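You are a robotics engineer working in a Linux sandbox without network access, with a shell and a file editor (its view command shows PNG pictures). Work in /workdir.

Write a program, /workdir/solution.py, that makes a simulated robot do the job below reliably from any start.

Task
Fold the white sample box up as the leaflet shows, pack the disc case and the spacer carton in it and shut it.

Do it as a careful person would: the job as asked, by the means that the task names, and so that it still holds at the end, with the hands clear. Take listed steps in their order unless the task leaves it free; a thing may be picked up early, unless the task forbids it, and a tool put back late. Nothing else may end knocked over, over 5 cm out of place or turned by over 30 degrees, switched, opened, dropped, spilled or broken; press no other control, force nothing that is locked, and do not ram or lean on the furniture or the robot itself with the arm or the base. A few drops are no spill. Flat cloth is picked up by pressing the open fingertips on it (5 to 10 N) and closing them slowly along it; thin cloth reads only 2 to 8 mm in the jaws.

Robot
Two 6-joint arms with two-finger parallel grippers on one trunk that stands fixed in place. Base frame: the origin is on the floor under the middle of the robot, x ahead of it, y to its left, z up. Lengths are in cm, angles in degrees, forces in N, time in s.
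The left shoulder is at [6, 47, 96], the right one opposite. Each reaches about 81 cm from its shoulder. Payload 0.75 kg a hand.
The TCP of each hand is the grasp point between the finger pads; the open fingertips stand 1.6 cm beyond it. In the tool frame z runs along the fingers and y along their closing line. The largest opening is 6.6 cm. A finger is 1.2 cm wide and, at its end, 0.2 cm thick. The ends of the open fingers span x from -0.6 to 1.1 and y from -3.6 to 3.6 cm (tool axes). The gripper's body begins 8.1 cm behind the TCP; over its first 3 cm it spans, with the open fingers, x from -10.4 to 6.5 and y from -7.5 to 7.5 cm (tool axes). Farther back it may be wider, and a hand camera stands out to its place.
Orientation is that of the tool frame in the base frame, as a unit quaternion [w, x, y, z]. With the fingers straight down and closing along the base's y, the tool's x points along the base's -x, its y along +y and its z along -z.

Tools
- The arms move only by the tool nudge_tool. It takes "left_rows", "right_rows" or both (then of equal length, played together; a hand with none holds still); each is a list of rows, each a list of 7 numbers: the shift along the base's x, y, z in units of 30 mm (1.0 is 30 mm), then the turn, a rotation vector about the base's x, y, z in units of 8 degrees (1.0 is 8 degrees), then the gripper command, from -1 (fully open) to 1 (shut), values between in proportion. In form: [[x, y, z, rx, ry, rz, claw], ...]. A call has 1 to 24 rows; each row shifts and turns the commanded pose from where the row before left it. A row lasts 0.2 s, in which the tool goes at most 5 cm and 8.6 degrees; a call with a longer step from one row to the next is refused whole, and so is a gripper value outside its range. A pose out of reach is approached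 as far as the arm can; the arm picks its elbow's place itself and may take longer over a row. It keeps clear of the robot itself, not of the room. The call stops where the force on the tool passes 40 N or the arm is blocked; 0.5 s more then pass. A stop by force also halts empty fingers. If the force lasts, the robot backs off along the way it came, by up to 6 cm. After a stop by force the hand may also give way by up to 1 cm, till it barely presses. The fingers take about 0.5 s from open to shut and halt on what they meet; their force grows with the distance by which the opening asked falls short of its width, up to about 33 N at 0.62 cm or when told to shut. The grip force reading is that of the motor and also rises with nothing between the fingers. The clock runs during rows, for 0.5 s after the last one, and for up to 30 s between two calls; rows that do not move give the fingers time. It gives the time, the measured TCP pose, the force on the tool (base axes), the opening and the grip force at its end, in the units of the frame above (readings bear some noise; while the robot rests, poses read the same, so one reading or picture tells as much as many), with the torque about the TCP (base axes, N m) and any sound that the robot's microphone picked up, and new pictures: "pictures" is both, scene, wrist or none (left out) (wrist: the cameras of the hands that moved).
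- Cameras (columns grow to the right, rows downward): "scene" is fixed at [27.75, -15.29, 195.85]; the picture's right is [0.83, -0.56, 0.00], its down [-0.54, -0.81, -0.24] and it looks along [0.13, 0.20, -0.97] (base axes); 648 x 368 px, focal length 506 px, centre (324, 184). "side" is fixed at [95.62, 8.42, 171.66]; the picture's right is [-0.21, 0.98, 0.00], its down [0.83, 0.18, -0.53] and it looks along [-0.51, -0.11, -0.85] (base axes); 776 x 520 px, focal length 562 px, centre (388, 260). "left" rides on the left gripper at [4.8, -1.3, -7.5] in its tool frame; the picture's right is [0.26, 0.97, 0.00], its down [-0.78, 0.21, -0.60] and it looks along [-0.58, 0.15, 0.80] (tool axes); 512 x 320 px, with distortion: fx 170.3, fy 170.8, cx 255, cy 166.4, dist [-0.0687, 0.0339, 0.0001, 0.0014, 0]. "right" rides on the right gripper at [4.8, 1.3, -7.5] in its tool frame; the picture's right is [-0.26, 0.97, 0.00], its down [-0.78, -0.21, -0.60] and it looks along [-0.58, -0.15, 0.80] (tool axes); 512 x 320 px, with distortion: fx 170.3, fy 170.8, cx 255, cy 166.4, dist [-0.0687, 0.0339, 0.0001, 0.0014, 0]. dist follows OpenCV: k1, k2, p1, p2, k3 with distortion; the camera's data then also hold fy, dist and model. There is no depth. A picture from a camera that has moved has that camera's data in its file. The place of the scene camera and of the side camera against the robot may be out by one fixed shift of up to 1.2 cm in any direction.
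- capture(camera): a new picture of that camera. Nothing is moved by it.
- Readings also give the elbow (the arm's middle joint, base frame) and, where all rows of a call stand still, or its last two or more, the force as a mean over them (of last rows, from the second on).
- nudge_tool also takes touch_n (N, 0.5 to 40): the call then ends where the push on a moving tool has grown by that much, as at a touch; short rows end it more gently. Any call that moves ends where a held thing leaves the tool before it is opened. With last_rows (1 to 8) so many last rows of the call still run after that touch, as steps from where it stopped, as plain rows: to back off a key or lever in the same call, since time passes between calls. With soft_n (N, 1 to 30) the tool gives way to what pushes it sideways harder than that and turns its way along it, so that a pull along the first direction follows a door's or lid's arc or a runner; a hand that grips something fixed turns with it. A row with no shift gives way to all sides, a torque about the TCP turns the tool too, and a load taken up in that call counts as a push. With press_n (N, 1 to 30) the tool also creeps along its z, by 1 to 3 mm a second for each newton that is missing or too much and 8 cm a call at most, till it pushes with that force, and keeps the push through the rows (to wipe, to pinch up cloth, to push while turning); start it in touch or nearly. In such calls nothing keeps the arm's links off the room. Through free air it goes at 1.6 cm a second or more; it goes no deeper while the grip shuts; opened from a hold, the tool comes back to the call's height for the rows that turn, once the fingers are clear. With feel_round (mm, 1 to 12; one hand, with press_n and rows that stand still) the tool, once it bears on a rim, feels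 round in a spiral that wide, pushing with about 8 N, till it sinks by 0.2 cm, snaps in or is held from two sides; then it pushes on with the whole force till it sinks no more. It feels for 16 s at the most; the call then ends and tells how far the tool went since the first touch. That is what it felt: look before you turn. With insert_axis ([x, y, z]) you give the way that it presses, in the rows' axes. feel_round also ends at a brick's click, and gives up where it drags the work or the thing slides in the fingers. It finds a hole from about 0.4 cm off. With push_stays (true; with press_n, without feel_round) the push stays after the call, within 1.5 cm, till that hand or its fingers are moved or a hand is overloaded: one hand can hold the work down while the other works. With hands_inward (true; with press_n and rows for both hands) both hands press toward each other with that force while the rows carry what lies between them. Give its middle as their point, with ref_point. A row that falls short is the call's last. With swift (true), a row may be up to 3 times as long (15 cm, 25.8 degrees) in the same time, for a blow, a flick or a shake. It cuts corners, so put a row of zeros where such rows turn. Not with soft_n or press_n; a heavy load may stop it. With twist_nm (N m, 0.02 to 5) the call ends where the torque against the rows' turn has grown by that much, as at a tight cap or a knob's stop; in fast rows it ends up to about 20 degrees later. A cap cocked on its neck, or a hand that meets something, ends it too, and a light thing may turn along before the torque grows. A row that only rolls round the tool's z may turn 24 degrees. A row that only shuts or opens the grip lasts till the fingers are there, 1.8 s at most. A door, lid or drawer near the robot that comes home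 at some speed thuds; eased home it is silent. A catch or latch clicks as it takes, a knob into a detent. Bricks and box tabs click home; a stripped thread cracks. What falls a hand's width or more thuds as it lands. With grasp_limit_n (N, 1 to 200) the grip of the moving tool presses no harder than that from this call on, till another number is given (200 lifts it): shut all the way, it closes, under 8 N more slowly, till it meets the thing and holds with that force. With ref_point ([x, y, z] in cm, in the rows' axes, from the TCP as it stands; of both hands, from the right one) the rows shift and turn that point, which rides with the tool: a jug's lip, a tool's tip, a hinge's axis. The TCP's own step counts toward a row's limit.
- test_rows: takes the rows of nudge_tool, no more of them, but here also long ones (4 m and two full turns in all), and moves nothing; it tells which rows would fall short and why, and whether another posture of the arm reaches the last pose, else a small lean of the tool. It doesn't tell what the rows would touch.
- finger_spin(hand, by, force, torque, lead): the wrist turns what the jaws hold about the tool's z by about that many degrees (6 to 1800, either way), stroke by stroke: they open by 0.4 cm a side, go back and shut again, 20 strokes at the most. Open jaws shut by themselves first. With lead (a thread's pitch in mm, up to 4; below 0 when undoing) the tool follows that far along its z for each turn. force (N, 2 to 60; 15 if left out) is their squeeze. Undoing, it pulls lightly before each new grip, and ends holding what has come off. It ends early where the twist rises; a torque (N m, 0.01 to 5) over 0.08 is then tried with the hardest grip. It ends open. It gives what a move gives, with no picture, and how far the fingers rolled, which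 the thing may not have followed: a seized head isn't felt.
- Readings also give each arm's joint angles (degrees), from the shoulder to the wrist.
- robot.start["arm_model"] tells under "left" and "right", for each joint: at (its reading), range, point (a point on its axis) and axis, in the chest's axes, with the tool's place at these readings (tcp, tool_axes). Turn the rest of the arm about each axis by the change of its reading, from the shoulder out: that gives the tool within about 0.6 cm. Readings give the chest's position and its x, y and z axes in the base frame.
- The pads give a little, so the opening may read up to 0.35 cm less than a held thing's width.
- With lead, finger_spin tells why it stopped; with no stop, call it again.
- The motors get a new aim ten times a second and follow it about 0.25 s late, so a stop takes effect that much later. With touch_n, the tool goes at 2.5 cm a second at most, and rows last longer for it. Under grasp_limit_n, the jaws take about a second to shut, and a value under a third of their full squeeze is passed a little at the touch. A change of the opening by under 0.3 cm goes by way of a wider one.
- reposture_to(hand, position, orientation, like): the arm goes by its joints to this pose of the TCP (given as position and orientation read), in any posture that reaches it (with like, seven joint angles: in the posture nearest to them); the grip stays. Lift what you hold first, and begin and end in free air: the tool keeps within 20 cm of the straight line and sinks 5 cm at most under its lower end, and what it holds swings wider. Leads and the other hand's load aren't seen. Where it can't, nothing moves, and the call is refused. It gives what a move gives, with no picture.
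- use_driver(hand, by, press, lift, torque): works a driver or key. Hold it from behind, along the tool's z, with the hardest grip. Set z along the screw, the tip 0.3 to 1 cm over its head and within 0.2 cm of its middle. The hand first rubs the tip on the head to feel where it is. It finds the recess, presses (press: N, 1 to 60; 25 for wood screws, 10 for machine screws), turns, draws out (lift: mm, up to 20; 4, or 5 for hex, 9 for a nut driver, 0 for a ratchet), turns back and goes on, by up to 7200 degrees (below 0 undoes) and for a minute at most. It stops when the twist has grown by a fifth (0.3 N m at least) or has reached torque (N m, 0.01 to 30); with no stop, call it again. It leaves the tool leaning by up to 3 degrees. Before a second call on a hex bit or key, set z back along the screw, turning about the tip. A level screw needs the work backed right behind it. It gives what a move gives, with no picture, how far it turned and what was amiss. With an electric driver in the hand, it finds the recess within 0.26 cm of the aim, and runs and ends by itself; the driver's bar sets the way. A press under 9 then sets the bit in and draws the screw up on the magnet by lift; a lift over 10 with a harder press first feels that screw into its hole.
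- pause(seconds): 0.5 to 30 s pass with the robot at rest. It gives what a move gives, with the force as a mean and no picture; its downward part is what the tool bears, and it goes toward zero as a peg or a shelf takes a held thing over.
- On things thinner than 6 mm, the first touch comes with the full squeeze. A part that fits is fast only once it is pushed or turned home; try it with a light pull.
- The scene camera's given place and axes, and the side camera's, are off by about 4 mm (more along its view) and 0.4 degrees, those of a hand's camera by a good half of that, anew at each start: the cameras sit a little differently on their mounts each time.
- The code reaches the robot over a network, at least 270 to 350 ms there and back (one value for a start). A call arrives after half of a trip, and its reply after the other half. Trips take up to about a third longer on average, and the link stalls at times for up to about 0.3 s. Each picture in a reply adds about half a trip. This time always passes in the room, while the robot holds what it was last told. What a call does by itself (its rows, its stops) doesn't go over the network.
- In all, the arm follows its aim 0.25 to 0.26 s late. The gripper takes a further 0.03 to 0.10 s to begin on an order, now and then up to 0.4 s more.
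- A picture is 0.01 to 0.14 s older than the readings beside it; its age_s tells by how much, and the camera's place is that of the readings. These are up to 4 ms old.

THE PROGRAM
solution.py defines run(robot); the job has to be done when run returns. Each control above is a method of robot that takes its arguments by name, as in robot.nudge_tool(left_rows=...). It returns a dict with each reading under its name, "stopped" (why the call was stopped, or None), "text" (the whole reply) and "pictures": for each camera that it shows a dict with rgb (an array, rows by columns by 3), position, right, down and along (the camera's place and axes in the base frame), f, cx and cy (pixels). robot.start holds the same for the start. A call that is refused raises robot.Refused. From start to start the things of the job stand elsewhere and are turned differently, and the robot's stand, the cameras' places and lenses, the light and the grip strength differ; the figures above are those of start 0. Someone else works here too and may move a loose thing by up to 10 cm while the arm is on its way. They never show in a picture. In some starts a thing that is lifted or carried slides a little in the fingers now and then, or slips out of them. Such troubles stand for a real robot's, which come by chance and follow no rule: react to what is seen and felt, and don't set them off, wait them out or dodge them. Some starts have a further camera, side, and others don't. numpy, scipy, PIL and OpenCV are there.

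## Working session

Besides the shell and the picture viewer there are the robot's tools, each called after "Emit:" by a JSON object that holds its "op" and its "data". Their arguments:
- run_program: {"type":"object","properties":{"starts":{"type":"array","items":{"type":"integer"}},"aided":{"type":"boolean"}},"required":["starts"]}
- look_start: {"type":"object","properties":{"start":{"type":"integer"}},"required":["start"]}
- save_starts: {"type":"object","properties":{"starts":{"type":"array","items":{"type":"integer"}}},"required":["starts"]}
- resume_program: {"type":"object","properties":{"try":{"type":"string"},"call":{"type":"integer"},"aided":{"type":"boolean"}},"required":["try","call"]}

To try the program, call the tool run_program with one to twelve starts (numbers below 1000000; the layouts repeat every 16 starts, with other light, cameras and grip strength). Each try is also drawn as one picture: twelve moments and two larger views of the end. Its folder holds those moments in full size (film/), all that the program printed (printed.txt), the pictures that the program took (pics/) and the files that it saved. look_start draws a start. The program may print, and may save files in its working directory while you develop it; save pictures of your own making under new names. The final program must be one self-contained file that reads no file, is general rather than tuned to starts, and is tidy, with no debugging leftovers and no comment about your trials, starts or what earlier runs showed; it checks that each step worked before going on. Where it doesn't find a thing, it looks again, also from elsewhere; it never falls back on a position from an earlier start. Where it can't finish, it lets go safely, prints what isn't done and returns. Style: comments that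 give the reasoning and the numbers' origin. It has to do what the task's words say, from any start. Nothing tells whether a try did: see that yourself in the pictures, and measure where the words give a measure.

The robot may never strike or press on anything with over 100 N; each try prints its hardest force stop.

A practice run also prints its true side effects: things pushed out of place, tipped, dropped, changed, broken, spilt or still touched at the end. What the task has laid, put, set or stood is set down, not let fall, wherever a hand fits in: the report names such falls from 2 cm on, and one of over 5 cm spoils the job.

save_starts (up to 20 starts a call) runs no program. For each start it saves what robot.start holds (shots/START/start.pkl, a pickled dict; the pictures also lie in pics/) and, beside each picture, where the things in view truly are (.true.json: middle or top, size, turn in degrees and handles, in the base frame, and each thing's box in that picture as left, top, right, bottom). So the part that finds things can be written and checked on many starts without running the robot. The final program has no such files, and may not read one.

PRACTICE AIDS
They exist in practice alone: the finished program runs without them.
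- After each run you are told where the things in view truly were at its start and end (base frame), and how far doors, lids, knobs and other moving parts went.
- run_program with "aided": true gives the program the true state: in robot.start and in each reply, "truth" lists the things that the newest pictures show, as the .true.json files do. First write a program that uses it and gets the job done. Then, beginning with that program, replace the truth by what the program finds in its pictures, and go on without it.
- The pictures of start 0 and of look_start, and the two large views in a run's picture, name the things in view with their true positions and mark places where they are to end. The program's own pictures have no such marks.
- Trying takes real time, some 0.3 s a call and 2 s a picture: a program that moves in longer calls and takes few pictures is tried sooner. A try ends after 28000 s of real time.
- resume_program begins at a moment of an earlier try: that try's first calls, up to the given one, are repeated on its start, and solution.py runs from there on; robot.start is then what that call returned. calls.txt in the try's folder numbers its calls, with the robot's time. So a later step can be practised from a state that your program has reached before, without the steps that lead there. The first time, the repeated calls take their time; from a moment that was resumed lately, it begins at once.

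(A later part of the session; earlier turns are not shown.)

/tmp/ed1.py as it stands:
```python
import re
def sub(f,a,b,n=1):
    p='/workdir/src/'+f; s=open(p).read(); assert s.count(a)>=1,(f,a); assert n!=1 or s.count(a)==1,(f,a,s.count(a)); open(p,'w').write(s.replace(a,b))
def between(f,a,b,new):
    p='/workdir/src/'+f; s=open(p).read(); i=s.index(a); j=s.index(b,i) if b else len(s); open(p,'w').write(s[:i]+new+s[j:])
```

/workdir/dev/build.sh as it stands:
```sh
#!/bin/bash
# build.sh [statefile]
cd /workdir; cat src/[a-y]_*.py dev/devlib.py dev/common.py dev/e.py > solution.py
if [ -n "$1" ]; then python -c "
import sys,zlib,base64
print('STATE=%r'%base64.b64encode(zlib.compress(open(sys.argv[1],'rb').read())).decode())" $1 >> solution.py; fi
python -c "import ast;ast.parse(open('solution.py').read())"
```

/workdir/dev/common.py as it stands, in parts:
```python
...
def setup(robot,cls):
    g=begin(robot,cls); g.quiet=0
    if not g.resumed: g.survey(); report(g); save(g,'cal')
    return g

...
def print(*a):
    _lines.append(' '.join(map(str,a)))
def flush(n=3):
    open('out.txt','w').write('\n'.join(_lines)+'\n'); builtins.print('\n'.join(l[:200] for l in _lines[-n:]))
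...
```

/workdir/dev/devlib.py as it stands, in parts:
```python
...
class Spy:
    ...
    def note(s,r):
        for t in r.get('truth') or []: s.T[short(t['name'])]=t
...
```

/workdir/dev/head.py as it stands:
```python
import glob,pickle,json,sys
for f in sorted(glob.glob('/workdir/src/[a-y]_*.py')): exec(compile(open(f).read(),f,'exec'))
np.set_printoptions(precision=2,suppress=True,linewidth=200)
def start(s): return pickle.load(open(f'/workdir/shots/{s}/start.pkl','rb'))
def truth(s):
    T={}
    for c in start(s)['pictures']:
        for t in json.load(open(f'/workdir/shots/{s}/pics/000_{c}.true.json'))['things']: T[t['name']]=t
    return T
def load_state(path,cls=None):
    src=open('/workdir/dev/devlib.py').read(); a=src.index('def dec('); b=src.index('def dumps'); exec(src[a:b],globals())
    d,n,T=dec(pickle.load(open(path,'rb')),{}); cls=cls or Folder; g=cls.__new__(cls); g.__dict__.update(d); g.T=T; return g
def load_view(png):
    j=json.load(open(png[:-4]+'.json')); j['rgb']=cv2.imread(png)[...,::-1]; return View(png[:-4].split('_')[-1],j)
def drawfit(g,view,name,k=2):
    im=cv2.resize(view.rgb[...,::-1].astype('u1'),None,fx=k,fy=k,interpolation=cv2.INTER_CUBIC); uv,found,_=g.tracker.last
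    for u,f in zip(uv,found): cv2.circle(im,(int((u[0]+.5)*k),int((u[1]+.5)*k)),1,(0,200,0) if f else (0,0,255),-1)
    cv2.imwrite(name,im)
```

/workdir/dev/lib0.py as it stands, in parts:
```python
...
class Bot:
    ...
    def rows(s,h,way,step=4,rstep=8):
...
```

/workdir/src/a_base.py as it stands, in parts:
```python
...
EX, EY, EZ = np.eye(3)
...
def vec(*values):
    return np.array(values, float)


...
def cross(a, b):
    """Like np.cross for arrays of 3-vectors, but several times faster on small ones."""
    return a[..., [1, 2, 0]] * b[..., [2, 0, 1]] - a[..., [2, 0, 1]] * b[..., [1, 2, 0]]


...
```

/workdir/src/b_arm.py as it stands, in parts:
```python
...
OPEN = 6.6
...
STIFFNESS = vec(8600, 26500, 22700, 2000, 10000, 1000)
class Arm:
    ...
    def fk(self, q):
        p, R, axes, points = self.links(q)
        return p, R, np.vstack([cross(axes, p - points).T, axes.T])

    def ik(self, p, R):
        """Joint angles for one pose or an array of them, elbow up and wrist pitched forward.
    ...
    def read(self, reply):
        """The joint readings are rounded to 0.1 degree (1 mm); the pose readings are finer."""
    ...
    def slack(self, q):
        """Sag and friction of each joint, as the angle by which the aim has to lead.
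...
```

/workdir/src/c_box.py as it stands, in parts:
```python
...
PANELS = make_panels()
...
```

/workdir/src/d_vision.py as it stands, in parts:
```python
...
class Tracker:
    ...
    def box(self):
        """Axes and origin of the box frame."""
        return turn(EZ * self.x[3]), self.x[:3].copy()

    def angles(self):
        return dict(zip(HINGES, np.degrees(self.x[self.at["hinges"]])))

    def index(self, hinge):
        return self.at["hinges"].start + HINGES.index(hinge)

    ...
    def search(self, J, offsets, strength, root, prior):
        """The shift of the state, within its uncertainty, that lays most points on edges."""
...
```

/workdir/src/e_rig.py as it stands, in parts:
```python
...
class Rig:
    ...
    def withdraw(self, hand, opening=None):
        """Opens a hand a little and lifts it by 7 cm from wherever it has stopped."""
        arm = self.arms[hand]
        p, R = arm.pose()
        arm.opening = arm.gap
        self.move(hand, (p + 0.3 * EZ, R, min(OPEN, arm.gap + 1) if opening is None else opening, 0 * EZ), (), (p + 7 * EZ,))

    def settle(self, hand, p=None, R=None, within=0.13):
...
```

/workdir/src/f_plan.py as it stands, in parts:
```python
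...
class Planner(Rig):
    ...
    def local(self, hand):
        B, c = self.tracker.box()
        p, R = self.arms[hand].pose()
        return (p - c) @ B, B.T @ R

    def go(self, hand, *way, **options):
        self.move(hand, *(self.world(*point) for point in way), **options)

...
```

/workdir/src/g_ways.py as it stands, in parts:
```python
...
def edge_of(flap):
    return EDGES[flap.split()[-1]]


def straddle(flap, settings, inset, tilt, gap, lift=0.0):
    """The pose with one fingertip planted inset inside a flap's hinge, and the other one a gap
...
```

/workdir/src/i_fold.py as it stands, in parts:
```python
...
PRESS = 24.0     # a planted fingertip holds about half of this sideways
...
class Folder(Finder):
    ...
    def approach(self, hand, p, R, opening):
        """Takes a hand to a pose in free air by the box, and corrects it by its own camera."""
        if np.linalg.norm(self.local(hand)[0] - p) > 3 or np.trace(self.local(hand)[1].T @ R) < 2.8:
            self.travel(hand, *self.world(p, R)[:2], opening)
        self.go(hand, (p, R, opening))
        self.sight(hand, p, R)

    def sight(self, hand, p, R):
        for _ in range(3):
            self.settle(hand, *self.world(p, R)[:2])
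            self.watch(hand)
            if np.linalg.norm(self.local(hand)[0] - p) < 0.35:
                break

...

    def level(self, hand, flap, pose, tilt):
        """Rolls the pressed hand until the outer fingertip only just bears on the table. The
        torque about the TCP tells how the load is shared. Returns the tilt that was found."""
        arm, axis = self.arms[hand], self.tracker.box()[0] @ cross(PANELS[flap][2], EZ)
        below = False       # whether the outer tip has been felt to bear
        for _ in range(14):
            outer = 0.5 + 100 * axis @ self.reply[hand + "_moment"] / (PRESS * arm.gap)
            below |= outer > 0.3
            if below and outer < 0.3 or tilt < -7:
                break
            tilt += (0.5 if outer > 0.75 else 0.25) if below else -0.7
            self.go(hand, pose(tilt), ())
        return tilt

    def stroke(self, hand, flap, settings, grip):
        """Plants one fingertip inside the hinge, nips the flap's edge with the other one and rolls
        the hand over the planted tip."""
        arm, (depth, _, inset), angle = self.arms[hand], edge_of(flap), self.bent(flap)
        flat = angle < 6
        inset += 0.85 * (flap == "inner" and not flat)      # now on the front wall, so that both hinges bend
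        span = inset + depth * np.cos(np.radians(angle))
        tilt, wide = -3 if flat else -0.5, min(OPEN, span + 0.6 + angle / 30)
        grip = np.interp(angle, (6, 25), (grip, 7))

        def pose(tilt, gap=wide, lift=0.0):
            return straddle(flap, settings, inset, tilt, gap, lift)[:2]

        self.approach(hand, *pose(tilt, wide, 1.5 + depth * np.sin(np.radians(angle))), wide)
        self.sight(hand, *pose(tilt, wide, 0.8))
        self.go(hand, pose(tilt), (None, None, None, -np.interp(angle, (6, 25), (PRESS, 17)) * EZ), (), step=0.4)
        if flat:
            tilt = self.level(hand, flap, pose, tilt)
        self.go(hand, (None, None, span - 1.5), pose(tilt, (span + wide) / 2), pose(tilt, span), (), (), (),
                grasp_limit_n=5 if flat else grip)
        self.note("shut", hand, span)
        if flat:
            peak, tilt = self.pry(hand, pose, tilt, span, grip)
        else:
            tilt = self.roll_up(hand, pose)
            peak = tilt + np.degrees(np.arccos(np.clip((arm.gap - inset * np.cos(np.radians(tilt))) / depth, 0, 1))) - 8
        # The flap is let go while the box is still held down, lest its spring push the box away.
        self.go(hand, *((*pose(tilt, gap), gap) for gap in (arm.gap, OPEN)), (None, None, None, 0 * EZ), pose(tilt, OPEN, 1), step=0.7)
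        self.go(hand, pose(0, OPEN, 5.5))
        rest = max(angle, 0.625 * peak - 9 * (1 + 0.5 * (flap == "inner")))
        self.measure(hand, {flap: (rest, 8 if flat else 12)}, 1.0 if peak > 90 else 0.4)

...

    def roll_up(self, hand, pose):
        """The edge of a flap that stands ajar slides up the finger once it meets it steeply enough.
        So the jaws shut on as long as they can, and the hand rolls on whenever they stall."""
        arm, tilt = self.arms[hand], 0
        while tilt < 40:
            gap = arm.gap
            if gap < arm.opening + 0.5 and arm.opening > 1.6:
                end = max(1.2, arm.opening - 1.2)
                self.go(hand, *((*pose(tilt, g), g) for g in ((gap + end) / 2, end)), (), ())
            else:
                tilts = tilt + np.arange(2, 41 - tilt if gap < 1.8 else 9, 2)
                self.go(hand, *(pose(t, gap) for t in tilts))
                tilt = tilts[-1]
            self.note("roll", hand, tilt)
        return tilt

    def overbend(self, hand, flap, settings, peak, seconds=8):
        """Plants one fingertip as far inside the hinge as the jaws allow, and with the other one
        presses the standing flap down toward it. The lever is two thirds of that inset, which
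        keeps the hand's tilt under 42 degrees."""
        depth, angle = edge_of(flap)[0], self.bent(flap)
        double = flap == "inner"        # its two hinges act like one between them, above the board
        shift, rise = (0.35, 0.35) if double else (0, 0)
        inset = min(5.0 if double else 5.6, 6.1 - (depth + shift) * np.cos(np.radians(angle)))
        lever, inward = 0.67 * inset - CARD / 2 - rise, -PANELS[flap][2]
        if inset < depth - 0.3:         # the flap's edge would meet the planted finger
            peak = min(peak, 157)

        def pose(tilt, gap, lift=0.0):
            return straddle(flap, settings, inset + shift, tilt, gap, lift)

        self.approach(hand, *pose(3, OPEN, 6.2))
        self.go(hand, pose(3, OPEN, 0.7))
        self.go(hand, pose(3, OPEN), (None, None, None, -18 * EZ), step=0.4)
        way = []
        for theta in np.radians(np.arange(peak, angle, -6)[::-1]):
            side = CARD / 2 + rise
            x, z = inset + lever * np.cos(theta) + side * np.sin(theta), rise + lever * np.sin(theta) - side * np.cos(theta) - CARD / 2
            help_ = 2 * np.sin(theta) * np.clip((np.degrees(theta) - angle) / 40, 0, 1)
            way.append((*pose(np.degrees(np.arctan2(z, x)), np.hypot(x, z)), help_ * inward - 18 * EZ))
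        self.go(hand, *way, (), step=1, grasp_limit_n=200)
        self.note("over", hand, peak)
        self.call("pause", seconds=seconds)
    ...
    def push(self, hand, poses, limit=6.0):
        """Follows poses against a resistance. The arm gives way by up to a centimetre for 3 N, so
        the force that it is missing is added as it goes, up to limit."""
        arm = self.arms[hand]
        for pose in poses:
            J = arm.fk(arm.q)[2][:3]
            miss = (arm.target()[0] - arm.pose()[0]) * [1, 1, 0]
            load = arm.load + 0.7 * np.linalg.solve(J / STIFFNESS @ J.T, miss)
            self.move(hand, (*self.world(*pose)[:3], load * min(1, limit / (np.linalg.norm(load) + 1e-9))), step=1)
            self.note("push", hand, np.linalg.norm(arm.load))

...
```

```bash
cd /workdir && SK=zzz SKIP=zzz dev/sh 062_start131 750 880 tuck 170 | head -42; python - <<'E'
import pickle
E
cat > /tmp/t.py <<'E'
exec(open('/workdir/dev/head.py').read())
g=load_state('runs/062_start131/state_770.pkl',Job) if 0 else None
import os
f=sorted((int(x[6:-4]),x) for x in os.listdir('runs/062_start131') if re.match(r'state_\d+.pkl',x))
f=[x for n,x in f if n>765][0]; g=load_state('runs/062_start131/'+f,Job)
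a=g.arms['left']; p,R,_=straddle('tuck',(6,0,1),1.2,0,6); B,c=g.tracker.box(); q=a.ik(B@p+c,B@R)[0]; J=a.fk(q)[2][:3]
C=J/STIFFNESS@J.T; print(B@p+c,np.degrees(q)); print(B.T@np.linalg.inv(C)@B, 1/C[2,2]); print(np.degrees(a.slack(q)))
E
python /tmp/t.py
```

```text
#750 chose ('left', (6.0, 0, 1))
 look#756 l 0.97 57 moved [-0.18 -0.16 0.07]
 look#761 l 0.95 56 moved [-0.01 -0.04 -0.01]
 look#764 l 0.92 48 moved [ 0.01 -0. 0.01]
 #765 STOP row 6 (left hand):  at 45 N 
 look#769 scene 0.97 234 [37.08 4.18 73.68] 26.8
 look#770 l 0.95 83 moved [ 0. -0.08 -0.03]
#770 measured tuck guess 10 seen 0.2+-1.7 true 0.1; fit 0.95 83 box off [-0.24 -0.2 ] -0.2
#770 chose ('left', (6.0, 0, 1))
 look#776 l 0.97 56 moved [ 0.05 -0.05 0.02]
 look#778 l 0.92 49 moved [ 0.01 -0.01 0.01]
 #779 STOP row 7 (left hand):  at 40 N 
 look#783 scene 0.97 234 [37.06 4.17 73.69] 26.8
 look#784 l 0.97 86 moved [-0.01 -0.05 -0.02]
#784 measured tuck guess 10 seen -0.0+-1.6 true 0.1; fit 0.97 86 box off [-0.34 -0.22] -0.2
#784 chose ('left', (6.0, 0, 1))
 look#789 l 0.98 56 moved [ 0.06 -0.05 0.03]
 look#792 l 1.02 54 moved [-0.03 -0.03 -0. ]
 #793 STOP row 5 (left hand):  at 45 N 
 look#797 scene 0.99 239 [37.05 4.17 73.7 ] 26.8
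 look#798 l 0.91 83 moved [ 0.02 -0.05 -0.02]
#798 measured tuck guess 10 seen -0.0+-1.7 true 0.1; fit 0.91 83 box off [-0.36 -0.22] -0.2
#798 chose ('left', (6.0, 0, 1))
 look#801 l 0.95 54 moved [ 0.04 -0.05 0.02]
 look#803 l 1.04 54 moved [ 0.02 -0.02 0. ]
 #804 STOP row 7 (left hand):  at 44 N 
 look#808 scene 0.98 239 [37.03 4.18 73.71] 26.8
 look#809 l 0.92 85 moved [ 0.01 -0.02 -0.01]
#809 measured tuck guess 10 seen 0.2+-1.7 true 0.1; fit 0.92 85 box off [-0.28 -0.22] -0.2
#809 chose ('left', (6.0, 0, 1))
 look#813 l 0.95 55 moved [ 0.03 -0.06 0.02]
 look#816 l 0.93 50 moved [ 0.01 -0.02 0.02]
 #817 STOP row 7 (left hand):  at 42 N 
 look#821 scene 0.99 239 [37.02 4.18 73.71] 26.8
 look#822 l 0.91 86 moved [ 0.01 -0.04 -0.04]
#822 measured tuck guess 10 seen -0.1+-1.6 true 0.1; fit 0.91 86 box off [-0.29 -0.21] -0.2
#822 chose ('left', (6.0, 0, 1))
 look#825 l 0.97 56 moved [ 0.04 -0.06 0.03]
 look#827 l 0.91 48 moved [-0. 0. 0.]
 #828 STOP row 7 (left hand):  at 42 N 
 look#832 scene 0.98 240 [37.01 4.19 73.71] 26.8
 look#833 l 0.91 86 moved [ 0.02 -0.07 -0.01]
[27.39 36.64 74.  ] [ 25.11  14.39 144.58  -0.    21.04  51.93]
[[ 9.95  0.37 -9.29]
 [ 0.37  9.84 12.21]
 [-9.29 12.21 62.88]] 38.13785209568637
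[[ 0.   -0.35 -0.35  0.    0.    0.  ]
 [ 0.12  0.53  0.5   0.25  0.3   0.25]]
```

```bash
cd /workdir && SK=zzz SKIP=zzz dev/sh 062_start134 345 400 LS 170 | head -32; grep -h "shut 6\|tilt 1" runs/062_start134/out.txt | sed -n '30,44p' | cut -c1-90
```

```text
 look#345 l 0.96 149 moved [0.02 0. 0.04]
 #348 shut 6.2 gap 6.12 g4 F [-1. -3. 24.] miss [0.04 0.1 0.13] box 38.1 11.4 0
 #350 tilt 14.9 gap 4.55 g0 F [ 1. 1. 22.] miss [ 0.71 0.15 -0.1 ] box 38.0 11.4 0
 look#353 l 0.90 146 moved [ 0.02 -0.03 0.04]
#353 measured left side guess -1 seen -0.9+-1.5 true 0.1; fit 0.90 146 box off [ 0.41 -0.34] 0.1
#353 chose ('left', (0.0, 0, -1))
 look#358 l 0.95 140 moved [-0.05 0.02 0.05]
 look#360 l 0.99 151 moved [0.03 0.01 0.04]
 #364 shut 6.2 gap 6.05 g5 F [ 1. -1. 23.] miss [-0. 0.04 0.17] box 38.0 11.4 0
 #366 tilt 14.5 gap 4.56 g0 F [ 0. -2. 20.] miss [ 0.55 0.08 -0.07] box 38.0 11.4 0
 look#369 l 0.92 152 moved [ 0.07 -0. 0.07]
#369 measured left side guess -1 seen -0.5+-1.5 true 0.1; fit 0.92 152 box off [ 0.36 -0.4 ] 0.1
#369 chose ('left', (-1.75, 0, -1))
 look#372 l 1.05 129 moved [-0.04 0.04 0.02]
 look#376 l 1.00 130 moved [0.01 0.01 0.01]
 #381 shut 6.2 gap 5.99 g7 F [ 1. -1. 24.] miss [-0.05 0.03 0.12] box 38.0 11.4 0
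 #383 tilt 14.5 gap 4.57 g0 F [ 1. -0. 21.] miss [ 0.54 0.06 -0.11] box 38.0 11.4 0
 look#386 l 0.97 126 moved [ 0.07 -0.03 0.05]
#386 measured left side guess -1 seen -0.6+-1.6 true 0.1; fit 0.97 126 box off [ 0.3 -0.42] 0.0
#386 chose ('left', (-1.75, 0, -1))
 look#392 l 0.98 128 moved [-0.06 0.02 0.03]
 look#394 l 1.01 128 moved [-0.01 0. 0.01]
 #399 shut 6.2 gap 6.05 g6 F [ 0. -3. 22.] miss [-0.01 -0.06 0.12] box 38.0 11.4 0
   #475 shut 6.2 gap 6.18 g4 F [ 1.  2. 24.] miss [0.06 0.11 0.13] RS=89 RBE=-43 RFE=-42 b
   #477 tilt 14.7 gap 4.54 g0 F [ 1. -2. 26.] miss [ 0.79  0.18 -0.08] RS=89 RBE=-43 RFE=-
   #493 shut 6.2 gap 6.10 g6 F [-0. -3. 23.] miss [ 0.03 -0.03  0.16] RS=89 RBE=-43 RFE=-4
   #495 tilt 14.9 gap 4.60 g0 F [ 1.  2. 23.] miss [ 0.66  0.01 -0.06] RS=89 RBE=-43 RFE=-
   #511 shut 6.2 gap 6.10 g6 F [ 1.  1. 23.] miss [0.02 0.07 0.13] RS=89 RBE=-43 RFE=-42 b
   #513 tilt 14.5 gap 4.56 g0 F [-1. -1. 22.] miss [ 0.64  0.09 -0.1 ] RS=89 RBE=-43 RFE=-
   #529 shut 6.2 gap 6.12 g4 F [ 0.  1. 26.] miss [0.05 0.19 0.15] RS=89 RBE=-43 RFE=-42 b
   #531 tilt 14.7 gap 4.55 g0 F [-0.  0. 26.] miss [ 0.72  0.22 -0.08] RS=89 RBE=-43 RFE=-
   #543 shut 6.2 gap 6.11 g3 F [ 1. -1. 22.] miss [0.02 0.04 0.16] RS=89 RBE=-43 RFE=-42 b
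   #545 tilt 14.5 gap 4.60 g0 F [ 0.  1. 23.] miss [ 0.67  0.07 -0.08] RS=89 RBE=-43 RFE=-
   #559 shut 6.2 gap 6.14 g4 F [ 1. -2. 23.] miss [ 0.01 -0.13  0.16] RS=89 RBE=-43 RFE=-4
   #561 tilt 14.5 gap 4.51 g0 F [-1. -2. 21.] miss [ 0.74 -0.06 -0.08] RS=89 RBE=-43 RFE=-
   #575 shut 6.2 gap 6.16 g6 F [ 1. -0. 26.] miss [0.09 0.01 0.14] RS=89 RBE=-43 RFE=-42 b
   #577 tilt 14.9 gap 4.57 g0 F [-0. -2. 25.] miss [ 0.74  0.07 -0.07] RS=89 RBE=-43 RFE=-
   #590 shut 6.2 gap 6.14 g7 F [ 1. -2. 21.] miss [0.05 0.01 0.18] RS=89 RBE=-43 RFE=-42 b
```

```bash
cd /workdir && cat > dev/flat.py <<'E'
import re,sys,glob
import numpy as np
for f in sorted(glob.glob('runs/%s*/out.txt'%sys.argv[1])):
    L=open(f).read().split('\n'); rows={}; ang=0
    for i,l in enumerate(L):
        if l.startswith('===='): step=l.split(' ',2)[2].strip()
        if ' chose ' in l and step.split()[-1] in('side','inner','tuck','wing'):
            c=re.sub(r"np\.\w+\(([^)]*)\)|[()']",r'\1',l.split('chose ')[1].strip()).replace(', ',','); c=c[0]+c[c.index(',',c.index(',')+1):]
        m=re.search(r' shut (\S+) gap (\S+) g(\d+) F \[(.*?)\] miss \[(.*?)\]',l)
        if m:
            m2=re.search(r' tilt (\S+) gap (\S+) g(\d+)',L[i+1])
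            if m2 : rows.setdefault((step,c),[]).append((float(m[2])-float(m[1]),float(m2[1])-17.7,float(m2[2])-float(m[1]),int(m2[3]),float(m[4].split()[2]),float(m[5].split()[2])))
            elif 'roll' not in L[i+1] and float(m[2])<float(m[1])-.7: rows.setdefault((step,c),[]).append((float(m[2])-float(m[1]),np.nan,-2,0,float(m[4].split()[2]),float(m[5].split()[2])))
    for k,v in rows.items():
        v=np.array(v); print(f[-11:-8],'%-10s %-7s'%k,'n%2d'%len(v),'held %2d'%(v[:,3]>3).sum(),'nipped %2d'%(v[:,0]>-.7).sum(),'dgap %5.2f tilt0 %4.1f Fz %2.0f mz %5.2f'%(np.median(v[:,0]),np.nanmedian(v[:,1]),*np.median(v[:,4:],0)))
E
python dev/flat.py 062 2>/dev/null
```

```text
128 right side l,0,1   n 6 held  1 nipped  6 dgap -0.10 tilt0 -1.8 Fz 20 mz -0.10
128 left side  l,15,1  n 3 held  2 nipped  3 dgap -0.21 tilt0 -2.0 Fz 24 mz  0.05
128 inner      r,15,1  n 2 held  2 nipped  2 dgap  0.31 tilt0 -3.8 Fz 25 mz -0.08
128 tuck       l,0,1   n 2 held  1 nipped  2 dgap -0.18 tilt0 -2.4 Fz 16 mz -0.03
128 left wing  l,0,-1  n 1 held  1 nipped  1 dgap  0.00 tilt0 -2.5 Fz 25 mz  0.01
128 right wing l,0,1   n 1 held  1 nipped  1 dgap  0.00 tilt0 -1.8 Fz 21 mz -0.07
129 left side  l,0,-1  n 4 held  2 nipped  4 dgap -0.19 tilt0 -3.2 Fz 22 mz  0.08
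129 right side l,0,1   n 1 held  1 nipped  1 dgap  0.19 tilt0 -2.0 Fz 19 mz -0.11
129 inner      r,0,-1  n 1 held  1 nipped  1 dgap  0.28 tilt0 -2.8 Fz 23 mz -0.09
129 tuck       l,0,1   n 1 held  1 nipped  1 dgap -0.32 tilt0 -2.3 Fz 23 mz -0.02
129 left wing  l,0,-1  n 7 held  1 nipped  7 dgap -0.01 tilt0 -2.5 Fz 22 mz  0.07
129 right wing l,0,1   n 1 held  1 nipped  1 dgap -0.08 tilt0 -2.0 Fz 19 mz -0.07
130 left side  l,0,-1  n 2 held  1 nipped  2 dgap -0.19 tilt0 -2.3 Fz 20 mz  0.03
130 right side l,0,1   n 1 held  1 nipped  1 dgap -0.04 tilt0 -2.5 Fz 20 mz -0.03
130 inner      r,8,1   n 1 held  1 nipped  1 dgap -0.06 tilt0 -3.5 Fz 24 mz -0.06
130 tuck       l,8,1   n 1 held  1 nipped  1 dgap -0.10 tilt0 -2.3 Fz 28 mz -0.01
130 tuck       l,0,1   n 3 held  0 nipped  0 dgap -0.96 tilt0  nan Fz 24 mz  0.06
130 left wing  l,0,-1  n 1 held  1 nipped  1 dgap  0.02 tilt0 -2.0 Fz 22 mz  0.00
130 right wing l,0,1   n 1 held  1 nipped  1 dgap -0.10 tilt0 -2.8 Fz 20 mz  0.00
131 left side  l,0,-1  n 6 held  2 nipped  6 dgap -0.12 tilt0 -2.3 Fz 20 mz  0.05
131 right side l,0,1   n 2 held  1 nipped  2 dgap -0.16 tilt0 -2.8 Fz 21 mz -0.06
131 inner      r,15,1  n 3 held  2 nipped  3 dgap -0.07 tilt0 -2.5 Fz 24 mz -0.09
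131 tuck       l,0,1   n 1 held  1 nipped  1 dgap -0.04 tilt0 -2.5 Fz 29 mz  0.08
131 tuck       l,8,1   n 2 held  0 nipped  0 dgap -1.34 tilt0  nan Fz 25 mz  0.04
131 left wing  l,0,-1  n 4 held  2 nipped  4 dgap  0.01 tilt0 -2.0 Fz 24 mz  0.10
131 right wing l,0,1   n 4 held  1 nipped  4 dgap -0.14 tilt0 -2.9 Fz 18 mz  0.07
132 left side  l,0,-1  n22 held  1 nipped 22 dgap -0.16 tilt0 -2.3 Fz 22 mz  0.09
132 right side l,0,1   n10 held  1 nipped 10 dgap -0.10 tilt0 -2.8 Fz 20 mz -0.06
132 inner      r,0,-1  n 1 held  1 nipped  1 dgap -0.07 tilt0 -2.5 Fz 23 mz  0.00
132 tuck       l,0,1   n40 held  1 nipped  1 dgap -1.56 tilt0 -2.5 Fz 24 mz  0.03
132 tuck       l,-8,1  n 1 held  0 nipped  0 dgap -1.56 tilt0  nan Fz 24 mz  0.02
133 right side r,0,-1  n 2 held  1 nipped  2 dgap  0.01 tilt0 -2.1 Fz 22 mz  0.06
133 left side  l,0,1   n 2 held  1 nipped  2 dgap -0.10 tilt0 -2.6 Fz 22 mz  0.04
133 inner      l,8,-1  n 1 held  1 nipped  1 dgap -0.15 tilt0 -2.8 Fz 19 mz -0.08
133 tuck       l,0,1   n 2 held  1 nipped  2 dgap -0.06 tilt0 -2.5 Fz 22 mz  0.01
133 left wing  l,0,-1  n 1 held  1 nipped  1 dgap -0.20 tilt0 -2.5 Fz 19 mz -0.01
133 right wing l,8,1   n 1 held  0 nipped  1 dgap  0.12 tilt0 -1.5 Fz 18 mz -0.14
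133 right wing l,0,1   n 1 held  1 nipped  1 dgap  0.21 tilt0 -1.8 Fz 18 mz -0.06
134 right side l,0,1   n 6 held  1 nipped  6 dgap -0.11 tilt0 -1.6 Fz 22 mz -0.03
134 left side  l,0,-1  n84 held  2 nipped 84 dgap -0.14 tilt0 -3.2 Fz 22 mz  0.17
136 tuck       l,0,1   n 1 held  1 nipped  1 dgap -0.07 tilt0 -2.5 Fz 25 mz  0.00
136 left side  r,-8,-1 n 1 held  1 nipped  1 dgap -0.16 tilt0 -7.2 Fz 24 mz -0.07
136 right side l,-8,1  n 1 held  1 nipped  1 dgap -0.08 tilt0 -2.5 Fz 22 mz -0.01
136 inner      r,0,1   n 1 held  1 nipped  1 dgap -0.06 tilt0 -2.0 Fz 24 mz -0.05
136 left wing  l,0,1   n 1 held  1 nipped  1 dgap  0.12 tilt0 -7.2 Fz 23 mz  0.02
136 right wing l,0,1   n 1 held  1 nipped  1 dgap  0.09 tilt0 -2.0 Fz 19 mz -0.04
137 left side  l,8,1   n 1 held  1 nipped  1 dgap -0.57 tilt0 -7.2 Fz 18 mz -0.39
137 left side  l,15,1  n 2 held  1 nipped  0 dgap -1.00 tilt0 -7.2 Fz 18 mz -0.56
137 right side r,15,-1 n 4 held  1 nipped  4 dgap  0.01 tilt0 -3.2 Fz 22 mz -0.06
137 inner      r,15,1  n 1 held  1 nipped  1 dgap  0.12 tilt0 -2.3 Fz 21 mz -0.03
138 left side  l,0,-1  n 3 held  2 nipped  3 dgap -0.17 tilt0 -2.8 Fz 23 mz  0.15
138 right side l,0,1   n 2 held  2 nipped  2 dgap -0.06 tilt0 -1.8 Fz 21 mz -0.10
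138 inner      r,8,1   n 3 held  3 nipped  3 dgap  0.55 tilt0 -3.7 Fz 24 mz -0.09
138 tuck       l,0,1   n 3 held  1 nipped  1 dgap -1.06 tilt0 -2.5 Fz 20 mz -0.03
138 left wing  l,0,1   n 1 held  1 nipped  1 dgap -0.10 tilt0 -2.5 Fz 25 mz  0.05
138 right wing l,0,1   n 1 held  1 nipped  1 dgap  0.20 tilt0 -2.3 Fz 17 mz -0.05
139 right side r,8,-1  n 4 held  2 nipped  4 dgap  0.02 tilt0 -2.8 Fz 22 mz  0.01
139 left side  r,0,1   n 1 held  1 nipped  1 dgap -0.38 tilt0 -7.2 Fz 23 mz  0.03
139 inner      r,8,1   n 1 held  1 nipped  1 dgap -0.20 tilt0 -2.5 Fz 28 mz -0.02
139 tuck       l,0,1   n 2 held  1 nipped  2 dgap -0.12 tilt0 -2.0 Fz 26 mz  0.05
139 left wing  l,0,1   n 1 held  1 nipped  1 dgap  0.06 tilt0 -2.0 Fz 23 mz  0.02
139 right wing l,0,1   n 1 held  1 nipped  1 dgap  0.10 tilt0 -3.2 Fz 20 mz  0.00
140 right side l,0,1   n 2 held  1 nipped  2 dgap -0.06 tilt0 -2.4 Fz 20 mz -0.03
140 left side  l,0,1   n 1 held  1 nipped  1 dgap -0.06 tilt0 -1.8 Fz 26 mz  0.06
140 inner      r,8,1   n 1 held  1 nipped  1 dgap -0.12 tilt0 -2.3 Fz 21 mz  0.07
```

```bash
cd /workdir && ls runs/062_start134/state_* | xargs -n1 basename | sort -t_ -k2 -n | head -24 | tr '\n' ' '; grep -n "====\|drawn" runs/062_start134/out.txt | head -5; cat > /tmp/e5.py <<'E'
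exec(open('/tmp/ed1.py').read())
between('i_fold.py','        tilt, wide = -3 if flat','        self.go(hand, (None, None, span - 1.5)','''        tilt, wide = np.interp(angle, (6, 6.1, 10, 18), (-3, -0.5, 0, 3)), min(OPEN, span + 0.6 + angle / 30)
        grip, higher = np.interp(angle, (6, 25), (grip, 7)), 0.0

        def pose(tilt, gap=wide, lift=0.0):
            return straddle(flap, settings, inset, tilt, gap, lift + higher)[:2]

        self.approach(hand, *pose(tilt, wide, 1.5 + depth * np.sin(np.radians(angle))), wide)
        self.sight(hand, *pose(tilt, wide, 0.8))
        higher = self.plant(hand, *pose(tilt), np.interp(angle, (6, 25), (PRESS, 17)))
        if flat:
            tilt = self.level(hand, flap, pose, tilt)
''')
sub('i_fold.py','''    def level(self''','''    def plant(self, hand, p, R, force):
        """Sets the fingertips down lightly, and only then presses: near its shoulder an arm is so
        stiff that 3 mm make 15 N. Returns how much higher than expected they have come to stand."""
        self.go(hand, (p, R), (None, None, None, -7 * EZ), step=0.4)
        higher = np.clip(self.local(hand)[0][2] - p[2], -0.6, 0.6)
        self.go(hand, (p + higher * EZ, R, None, -force * EZ), ())
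        self.note("planted %.2f" % higher, hand, force)
        return higher

    def level(self''')
sub('i_fold.py','''        self.go(hand, *((*pose(tilt, gap), gap) for gap in (arm.gap, OPEN)), (None, None, None, 0 * EZ), pose(tilt, OPEN, 1), step=0.7)
''','''        arm.opening = arm.gap
        self.go(hand, (*pose(tilt, arm.gap), None, -9 * EZ), (*pose(tilt, OPEN), OPEN), (None, None, None, 0 * EZ), pose(tilt, OPEN, 1), step=0.4)
''')
sub('i_fold.py','tilt = self.roll_up(hand, pose)','tilt = self.roll_up(hand, pose, tilt)')
sub('i_fold.py','def roll_up(self, hand, pose):','def roll_up(self, hand, pose, tilt):')
sub('i_fold.py','''        arm, tilt = self.arms[hand], 0
        while tilt < 40:''','''        arm = self.arms[hand]
        while tilt < 38:''')
sub('i_fold.py','tilts = tilt + np.arange(2, 41 - tilt if gap < 1.8 else 9, 2)','tilts = np.linspace(tilt, 40 if gap < 1.8 else min(40, tilt + 9), 12 if gap < 1.8 else 5)[1:]')
sub('i_fold.py','''            tilt += (0.5 if outer''','''            self.note("level %.2f" % outer, hand, tilt)
            tilt += (0.5 if outer''')
sub('i_fold.py','''        self.go(hand, pose(3, OPEN), (None, None, None, -18 * EZ), step=0.4)
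''','''        higher = self.plant(hand, *pose(3, OPEN)[:2], 18)
''')
sub('i_fold.py','''            return straddle(flap, settings, inset + shift, tilt, gap, lift)
''','''            return straddle(flap, settings, inset + shift, tilt, gap, lift + higher)
''')
sub('i_fold.py','shift, rise = (0.35, 0.35) if double else (0, 0)','shift, rise, higher = 0.35 * double, 0.35 * double, 0.0')
E
python /tmp/e5.py; cat > dev/e.py <<'E'
def trial(g,hand,flap,settings,grip=12,inset=1.05,dt=0,press=PRESS,load=0,fine=True):
    arm=g.arms[hand]; depth=edge_of(flap)[0]; span=inset+depth; wide=min(OPEN,span+.6); tilt=-3; higher=0
    def pose(tilt, gap=wide, lift=0.0): return straddle(flap, settings, inset, tilt, gap, lift + higher)[:2]
    print('TRIAL',settings,grip,inset,dt,press)
    g.approach(hand,*pose(tilt,wide,1.5),wide); g.sight(hand,*pose(tilt,wide,.8))
    higher=g.plant(hand,*pose(tilt),press); tilt=g.level(hand,flap,pose,tilt)+dt
    if dt: g.go(hand,pose(tilt),())
    g.go(hand,(None,None,span-1.5),pose(tilt,(span+wide)/2),pose(tilt,span),(),(),(),grasp_limit_n=5)
    gap=min(span,arm.gap+.1); B=g.tracker.box()[0]; axis=B@cross(PANELS[flap][2],EZ)
    def line(t):
        p,R=g.local(hand); f=settings[2]; y=R[:,1]*f; pl=p-y*arm.gap/2; out=PANELS[flap][2]
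        print('  t %.1f real %.1f ang %.1f gap %.2f g%.0f'%(t,np.degrees(np.arcsin(y[2])),g.robot.angles()[flap],arm.gap,g.reply[hand+'_grip_force']),'F',(arm.force@B).round(0),'M %.2f'%(axis@g.reply[hand+'_moment']),'planted',pl,g.robot.T['box']['centre'][:2])
    line(tilt); g.go(hand,pose(tilt+1,gap),pose(tilt+2.5,gap)); line(tilt+2.5)
    g.go(hand,(),(),grasp_limit_n=grip); line(tilt+2.5)
    for t in tilt+vec(4,6,8,10,12,13,14):
        g.go(hand,pose(t,gap*(1-.05*(t/33)**2))); line(t)
        if g.reply[hand+'_grip_force']<3 or g.robot.angles()[flap]>13: break
    g.go(hand,pose(2,arm.gap),step=.5); arm.opening=arm.gap
    g.go(hand,(None,None,None,-9*EZ),(*pose(2,OPEN),OPEN),(None,None,None,0*EZ),pose(2,OPEN,1.5),step=.4)
def run(robot):
    g=setup(robot,Job); g.quiet=1
    try:
        for kw in [dict(),dict(dt=-1),dict(grip=16),dict(grip=8),dict(settings=(-1.75,0,1)),dict(settings=(-1.75,8,-1)),dict(settings=(-1.75,-8,-1))]:
            kw.setdefault('settings',(-1.75,0,-1))
            try: trial(g,'left','left side',**kw)
            except Stopped as e: print('stopped',e); g.withdraw('left')
    finally: flush(1)
E
dev/build.sh runs/062_start134/state_353.pkl
```

```text
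state_cal.pkl state_left_side.pkl state_right_side.pkl state_145.pkl state_164.pkl state_175.pkl state_193.pkl state_215.pkl state_236.pkl state_253.pkl state_271.pkl state_288.pkl state_300.pkl state_312.pkl state_322.pkl state_337.pkl state_353.pkl state_369.pkl state_386.pkl state_404.pkl state_422.pkl state_440.pkl state_460.pkl state_480.pkl 39:==== #123 right side
129:==== #313 left side
131:   #318 drawn 2.0 gap 0.20 g23 F [-1.  3. -1.] miss [-0.09  0.02  0.01] RS=96 RBE=-43 RFE=-43 box 38.1 11.4 0
280:==== #668 left side
427:==== #1014 left side
```

Emit:
{"op": "resume_program", "data": {"try": "runs/062_start134", "call": 353, "aided": true}}

```text
start 134: the program ran to its end; ended at 1068 s after 156 calls; force stops 1, the hardest at 42 N; side effects: none; picture: runs/063_start134/film.png
truly, at the start (base frame, cm): white sample box middle [32.9, 11.7, 74.1], turned 30.0 degrees; disc case middle [50.7, -14.5, 75.1], turned 130.0 degrees; white sample box inside top [32.9, 11.9, 74.3], turned 30.0 degrees; spacer carton middle [61.1, -4.0, 75.1], turned 173.0 degrees; white sample box back wall middle [27.1, 21.9, 74.1], turned to -0.0 degrees (shut 90.0, open 0.0); white sample box left front ear middle [28.7, -4.3, 74.1], turned to -0.0 degrees (shut 90.0, open 0.0); white sample box right side middle [43.1, 17.6, 74.1], turned to 0.0 degrees (shut 90.0, open 0.0); white sample box left side middle [22.8, 5.9, 74.1], turned to 0.0 degrees (shut 90.0, open 0.0); white sample box right back ear middle [37.2, 27.7, 74.1], turned to 0.0 degrees (shut 90.0, open 0.0); white sample box left back ear middle [17.0, 16.0, 74.1], turned to 0.0 degrees (shut 90.0, open 0.0); white sample box inner wall middle [41.7, -3.4, 74.1], turned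 to -0.0 degrees (shut 90.0, open 0.0); white sample box front wall middle [38.8, 1.6, 74.1], turned to -0.0 degrees (shut 90.0, open 0.0); white sample box wall top middle [40.3, -0.9, 74.1], turned to -0.0 degrees (shut 90.0, open 0.0); white sample box lid middle [21.5, 31.6, 74.1], turned to 0.0 degrees (shut 90.0, open 0.0); white sample box right front ear middle [49.0, 7.4, 74.1], turned to -0.0 degrees (shut 90.0, open 0.0); leaflet middle [57.9, 29.7, 87.3], turned -45.0 degrees
truly, at the end (base frame, cm): white sample box middle [38.0, 12.0, 74.1], turned 45.0 degrees; disc case middle [62.7, -31.3, 75.1], turned -178.0 degrees; white sample box inside top [37.9, 12.1, 74.3], turned 45.0 degrees; spacer carton middle [67.1, -18.9, 75.1], turned -179.0 degrees; white sample box left side middle [29.8, 3.6, 74.2], turned to 0.9 degrees (shut 90.0, open 0.0); white sample box left front ear middle [38.1, -4.6, 74.2], turned to 0.4 degrees (shut 90.0, open 0.0); white sample box left back ear middle [21.5, 11.9, 74.2], turned to 0.2 degrees (shut 90.0, open 0.0); white sample box front wall middle [46.3, 3.7, 74.2], turned to 0.0 degrees (shut 90.0, open 0.0); white sample box wall top middle [48.4, 1.7, 74.2], turned to -0.0 degrees (shut 90.0, open 0.0); white sample box back wall middle [29.7, 20.2, 74.2], turned to 0.1 degrees (shut 90.0, open 0.0); white sample box inner wall middle [50.4, -0.3, 74.2], turned to -0.0 degrees (shut 90.0, open 0.0); white sample box right side middle [44.5, 18.5, 76.7], turned to 89.1 degrees (shut 90.0, open 0.0); white sample box right front ear middle [53.7, 12.2, 76.7], turned to -42.4 degrees (shut 90.0, open 0.0); white sample box left lid wing middle [14.0, 20.7, 74.2], turned to 0.2 degrees (shut 90.0, open 0.0);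 white sample box right back ear middle [38.1, 27.5, 76.7], turned to -42.7 degrees (shut 90.0, open 0.0); white sample box lid middle [21.7, 28.1, 74.2], turned to -0.1 degrees (shut 90.0, open 0.0)
truly, parts that move: white sample box back wall turns from 90 (shut) to 0 (open) degrees: -0 at the start, -0.7 to 0.1 on the way, 0.1 at the end; white sample box left front ear turns from 90 (shut) to 0 (open) degrees: -0 at the start, -0 to 0.5 on the way, 0.4 at the end; white sample box right side turns from 90 (shut) to 0 (open) degrees: 0 at the start, 0 to 162.2 on the way, 89.1 at the end; white sample box left side turns from 90 (shut) to 0 (open) degrees: 0 at the start, 0 to 13.4 on the way, 0.9 at the end; white sample box right back ear turns from 90 (shut) to 0 (open) degrees: 0 at the start, -77.8 to 0 on the way, -42.7 at the end; white sample box left back ear turns from 90 (shut) to 0 (open) degrees: 0 at the start, 0 to 0.2 on the way, 0.2 at the end; white sample box inner wall turns from 90 (shut) to 0 (open) degrees: -0 at the start, -0 to -0 on the way, -0 at the end; white sample box front wall turns from 90 (shut) to 0 (open) degrees: -0 at the start, -0 to 0.5 on the way, 0 at the end
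  t 10.8 real 9.1 ang 13.4 gap 6.00 g11 F [-1. -4. 21.] M -0.69 planted [-8.02 -1.12  0.5 ] [38.0, 12.0]
```

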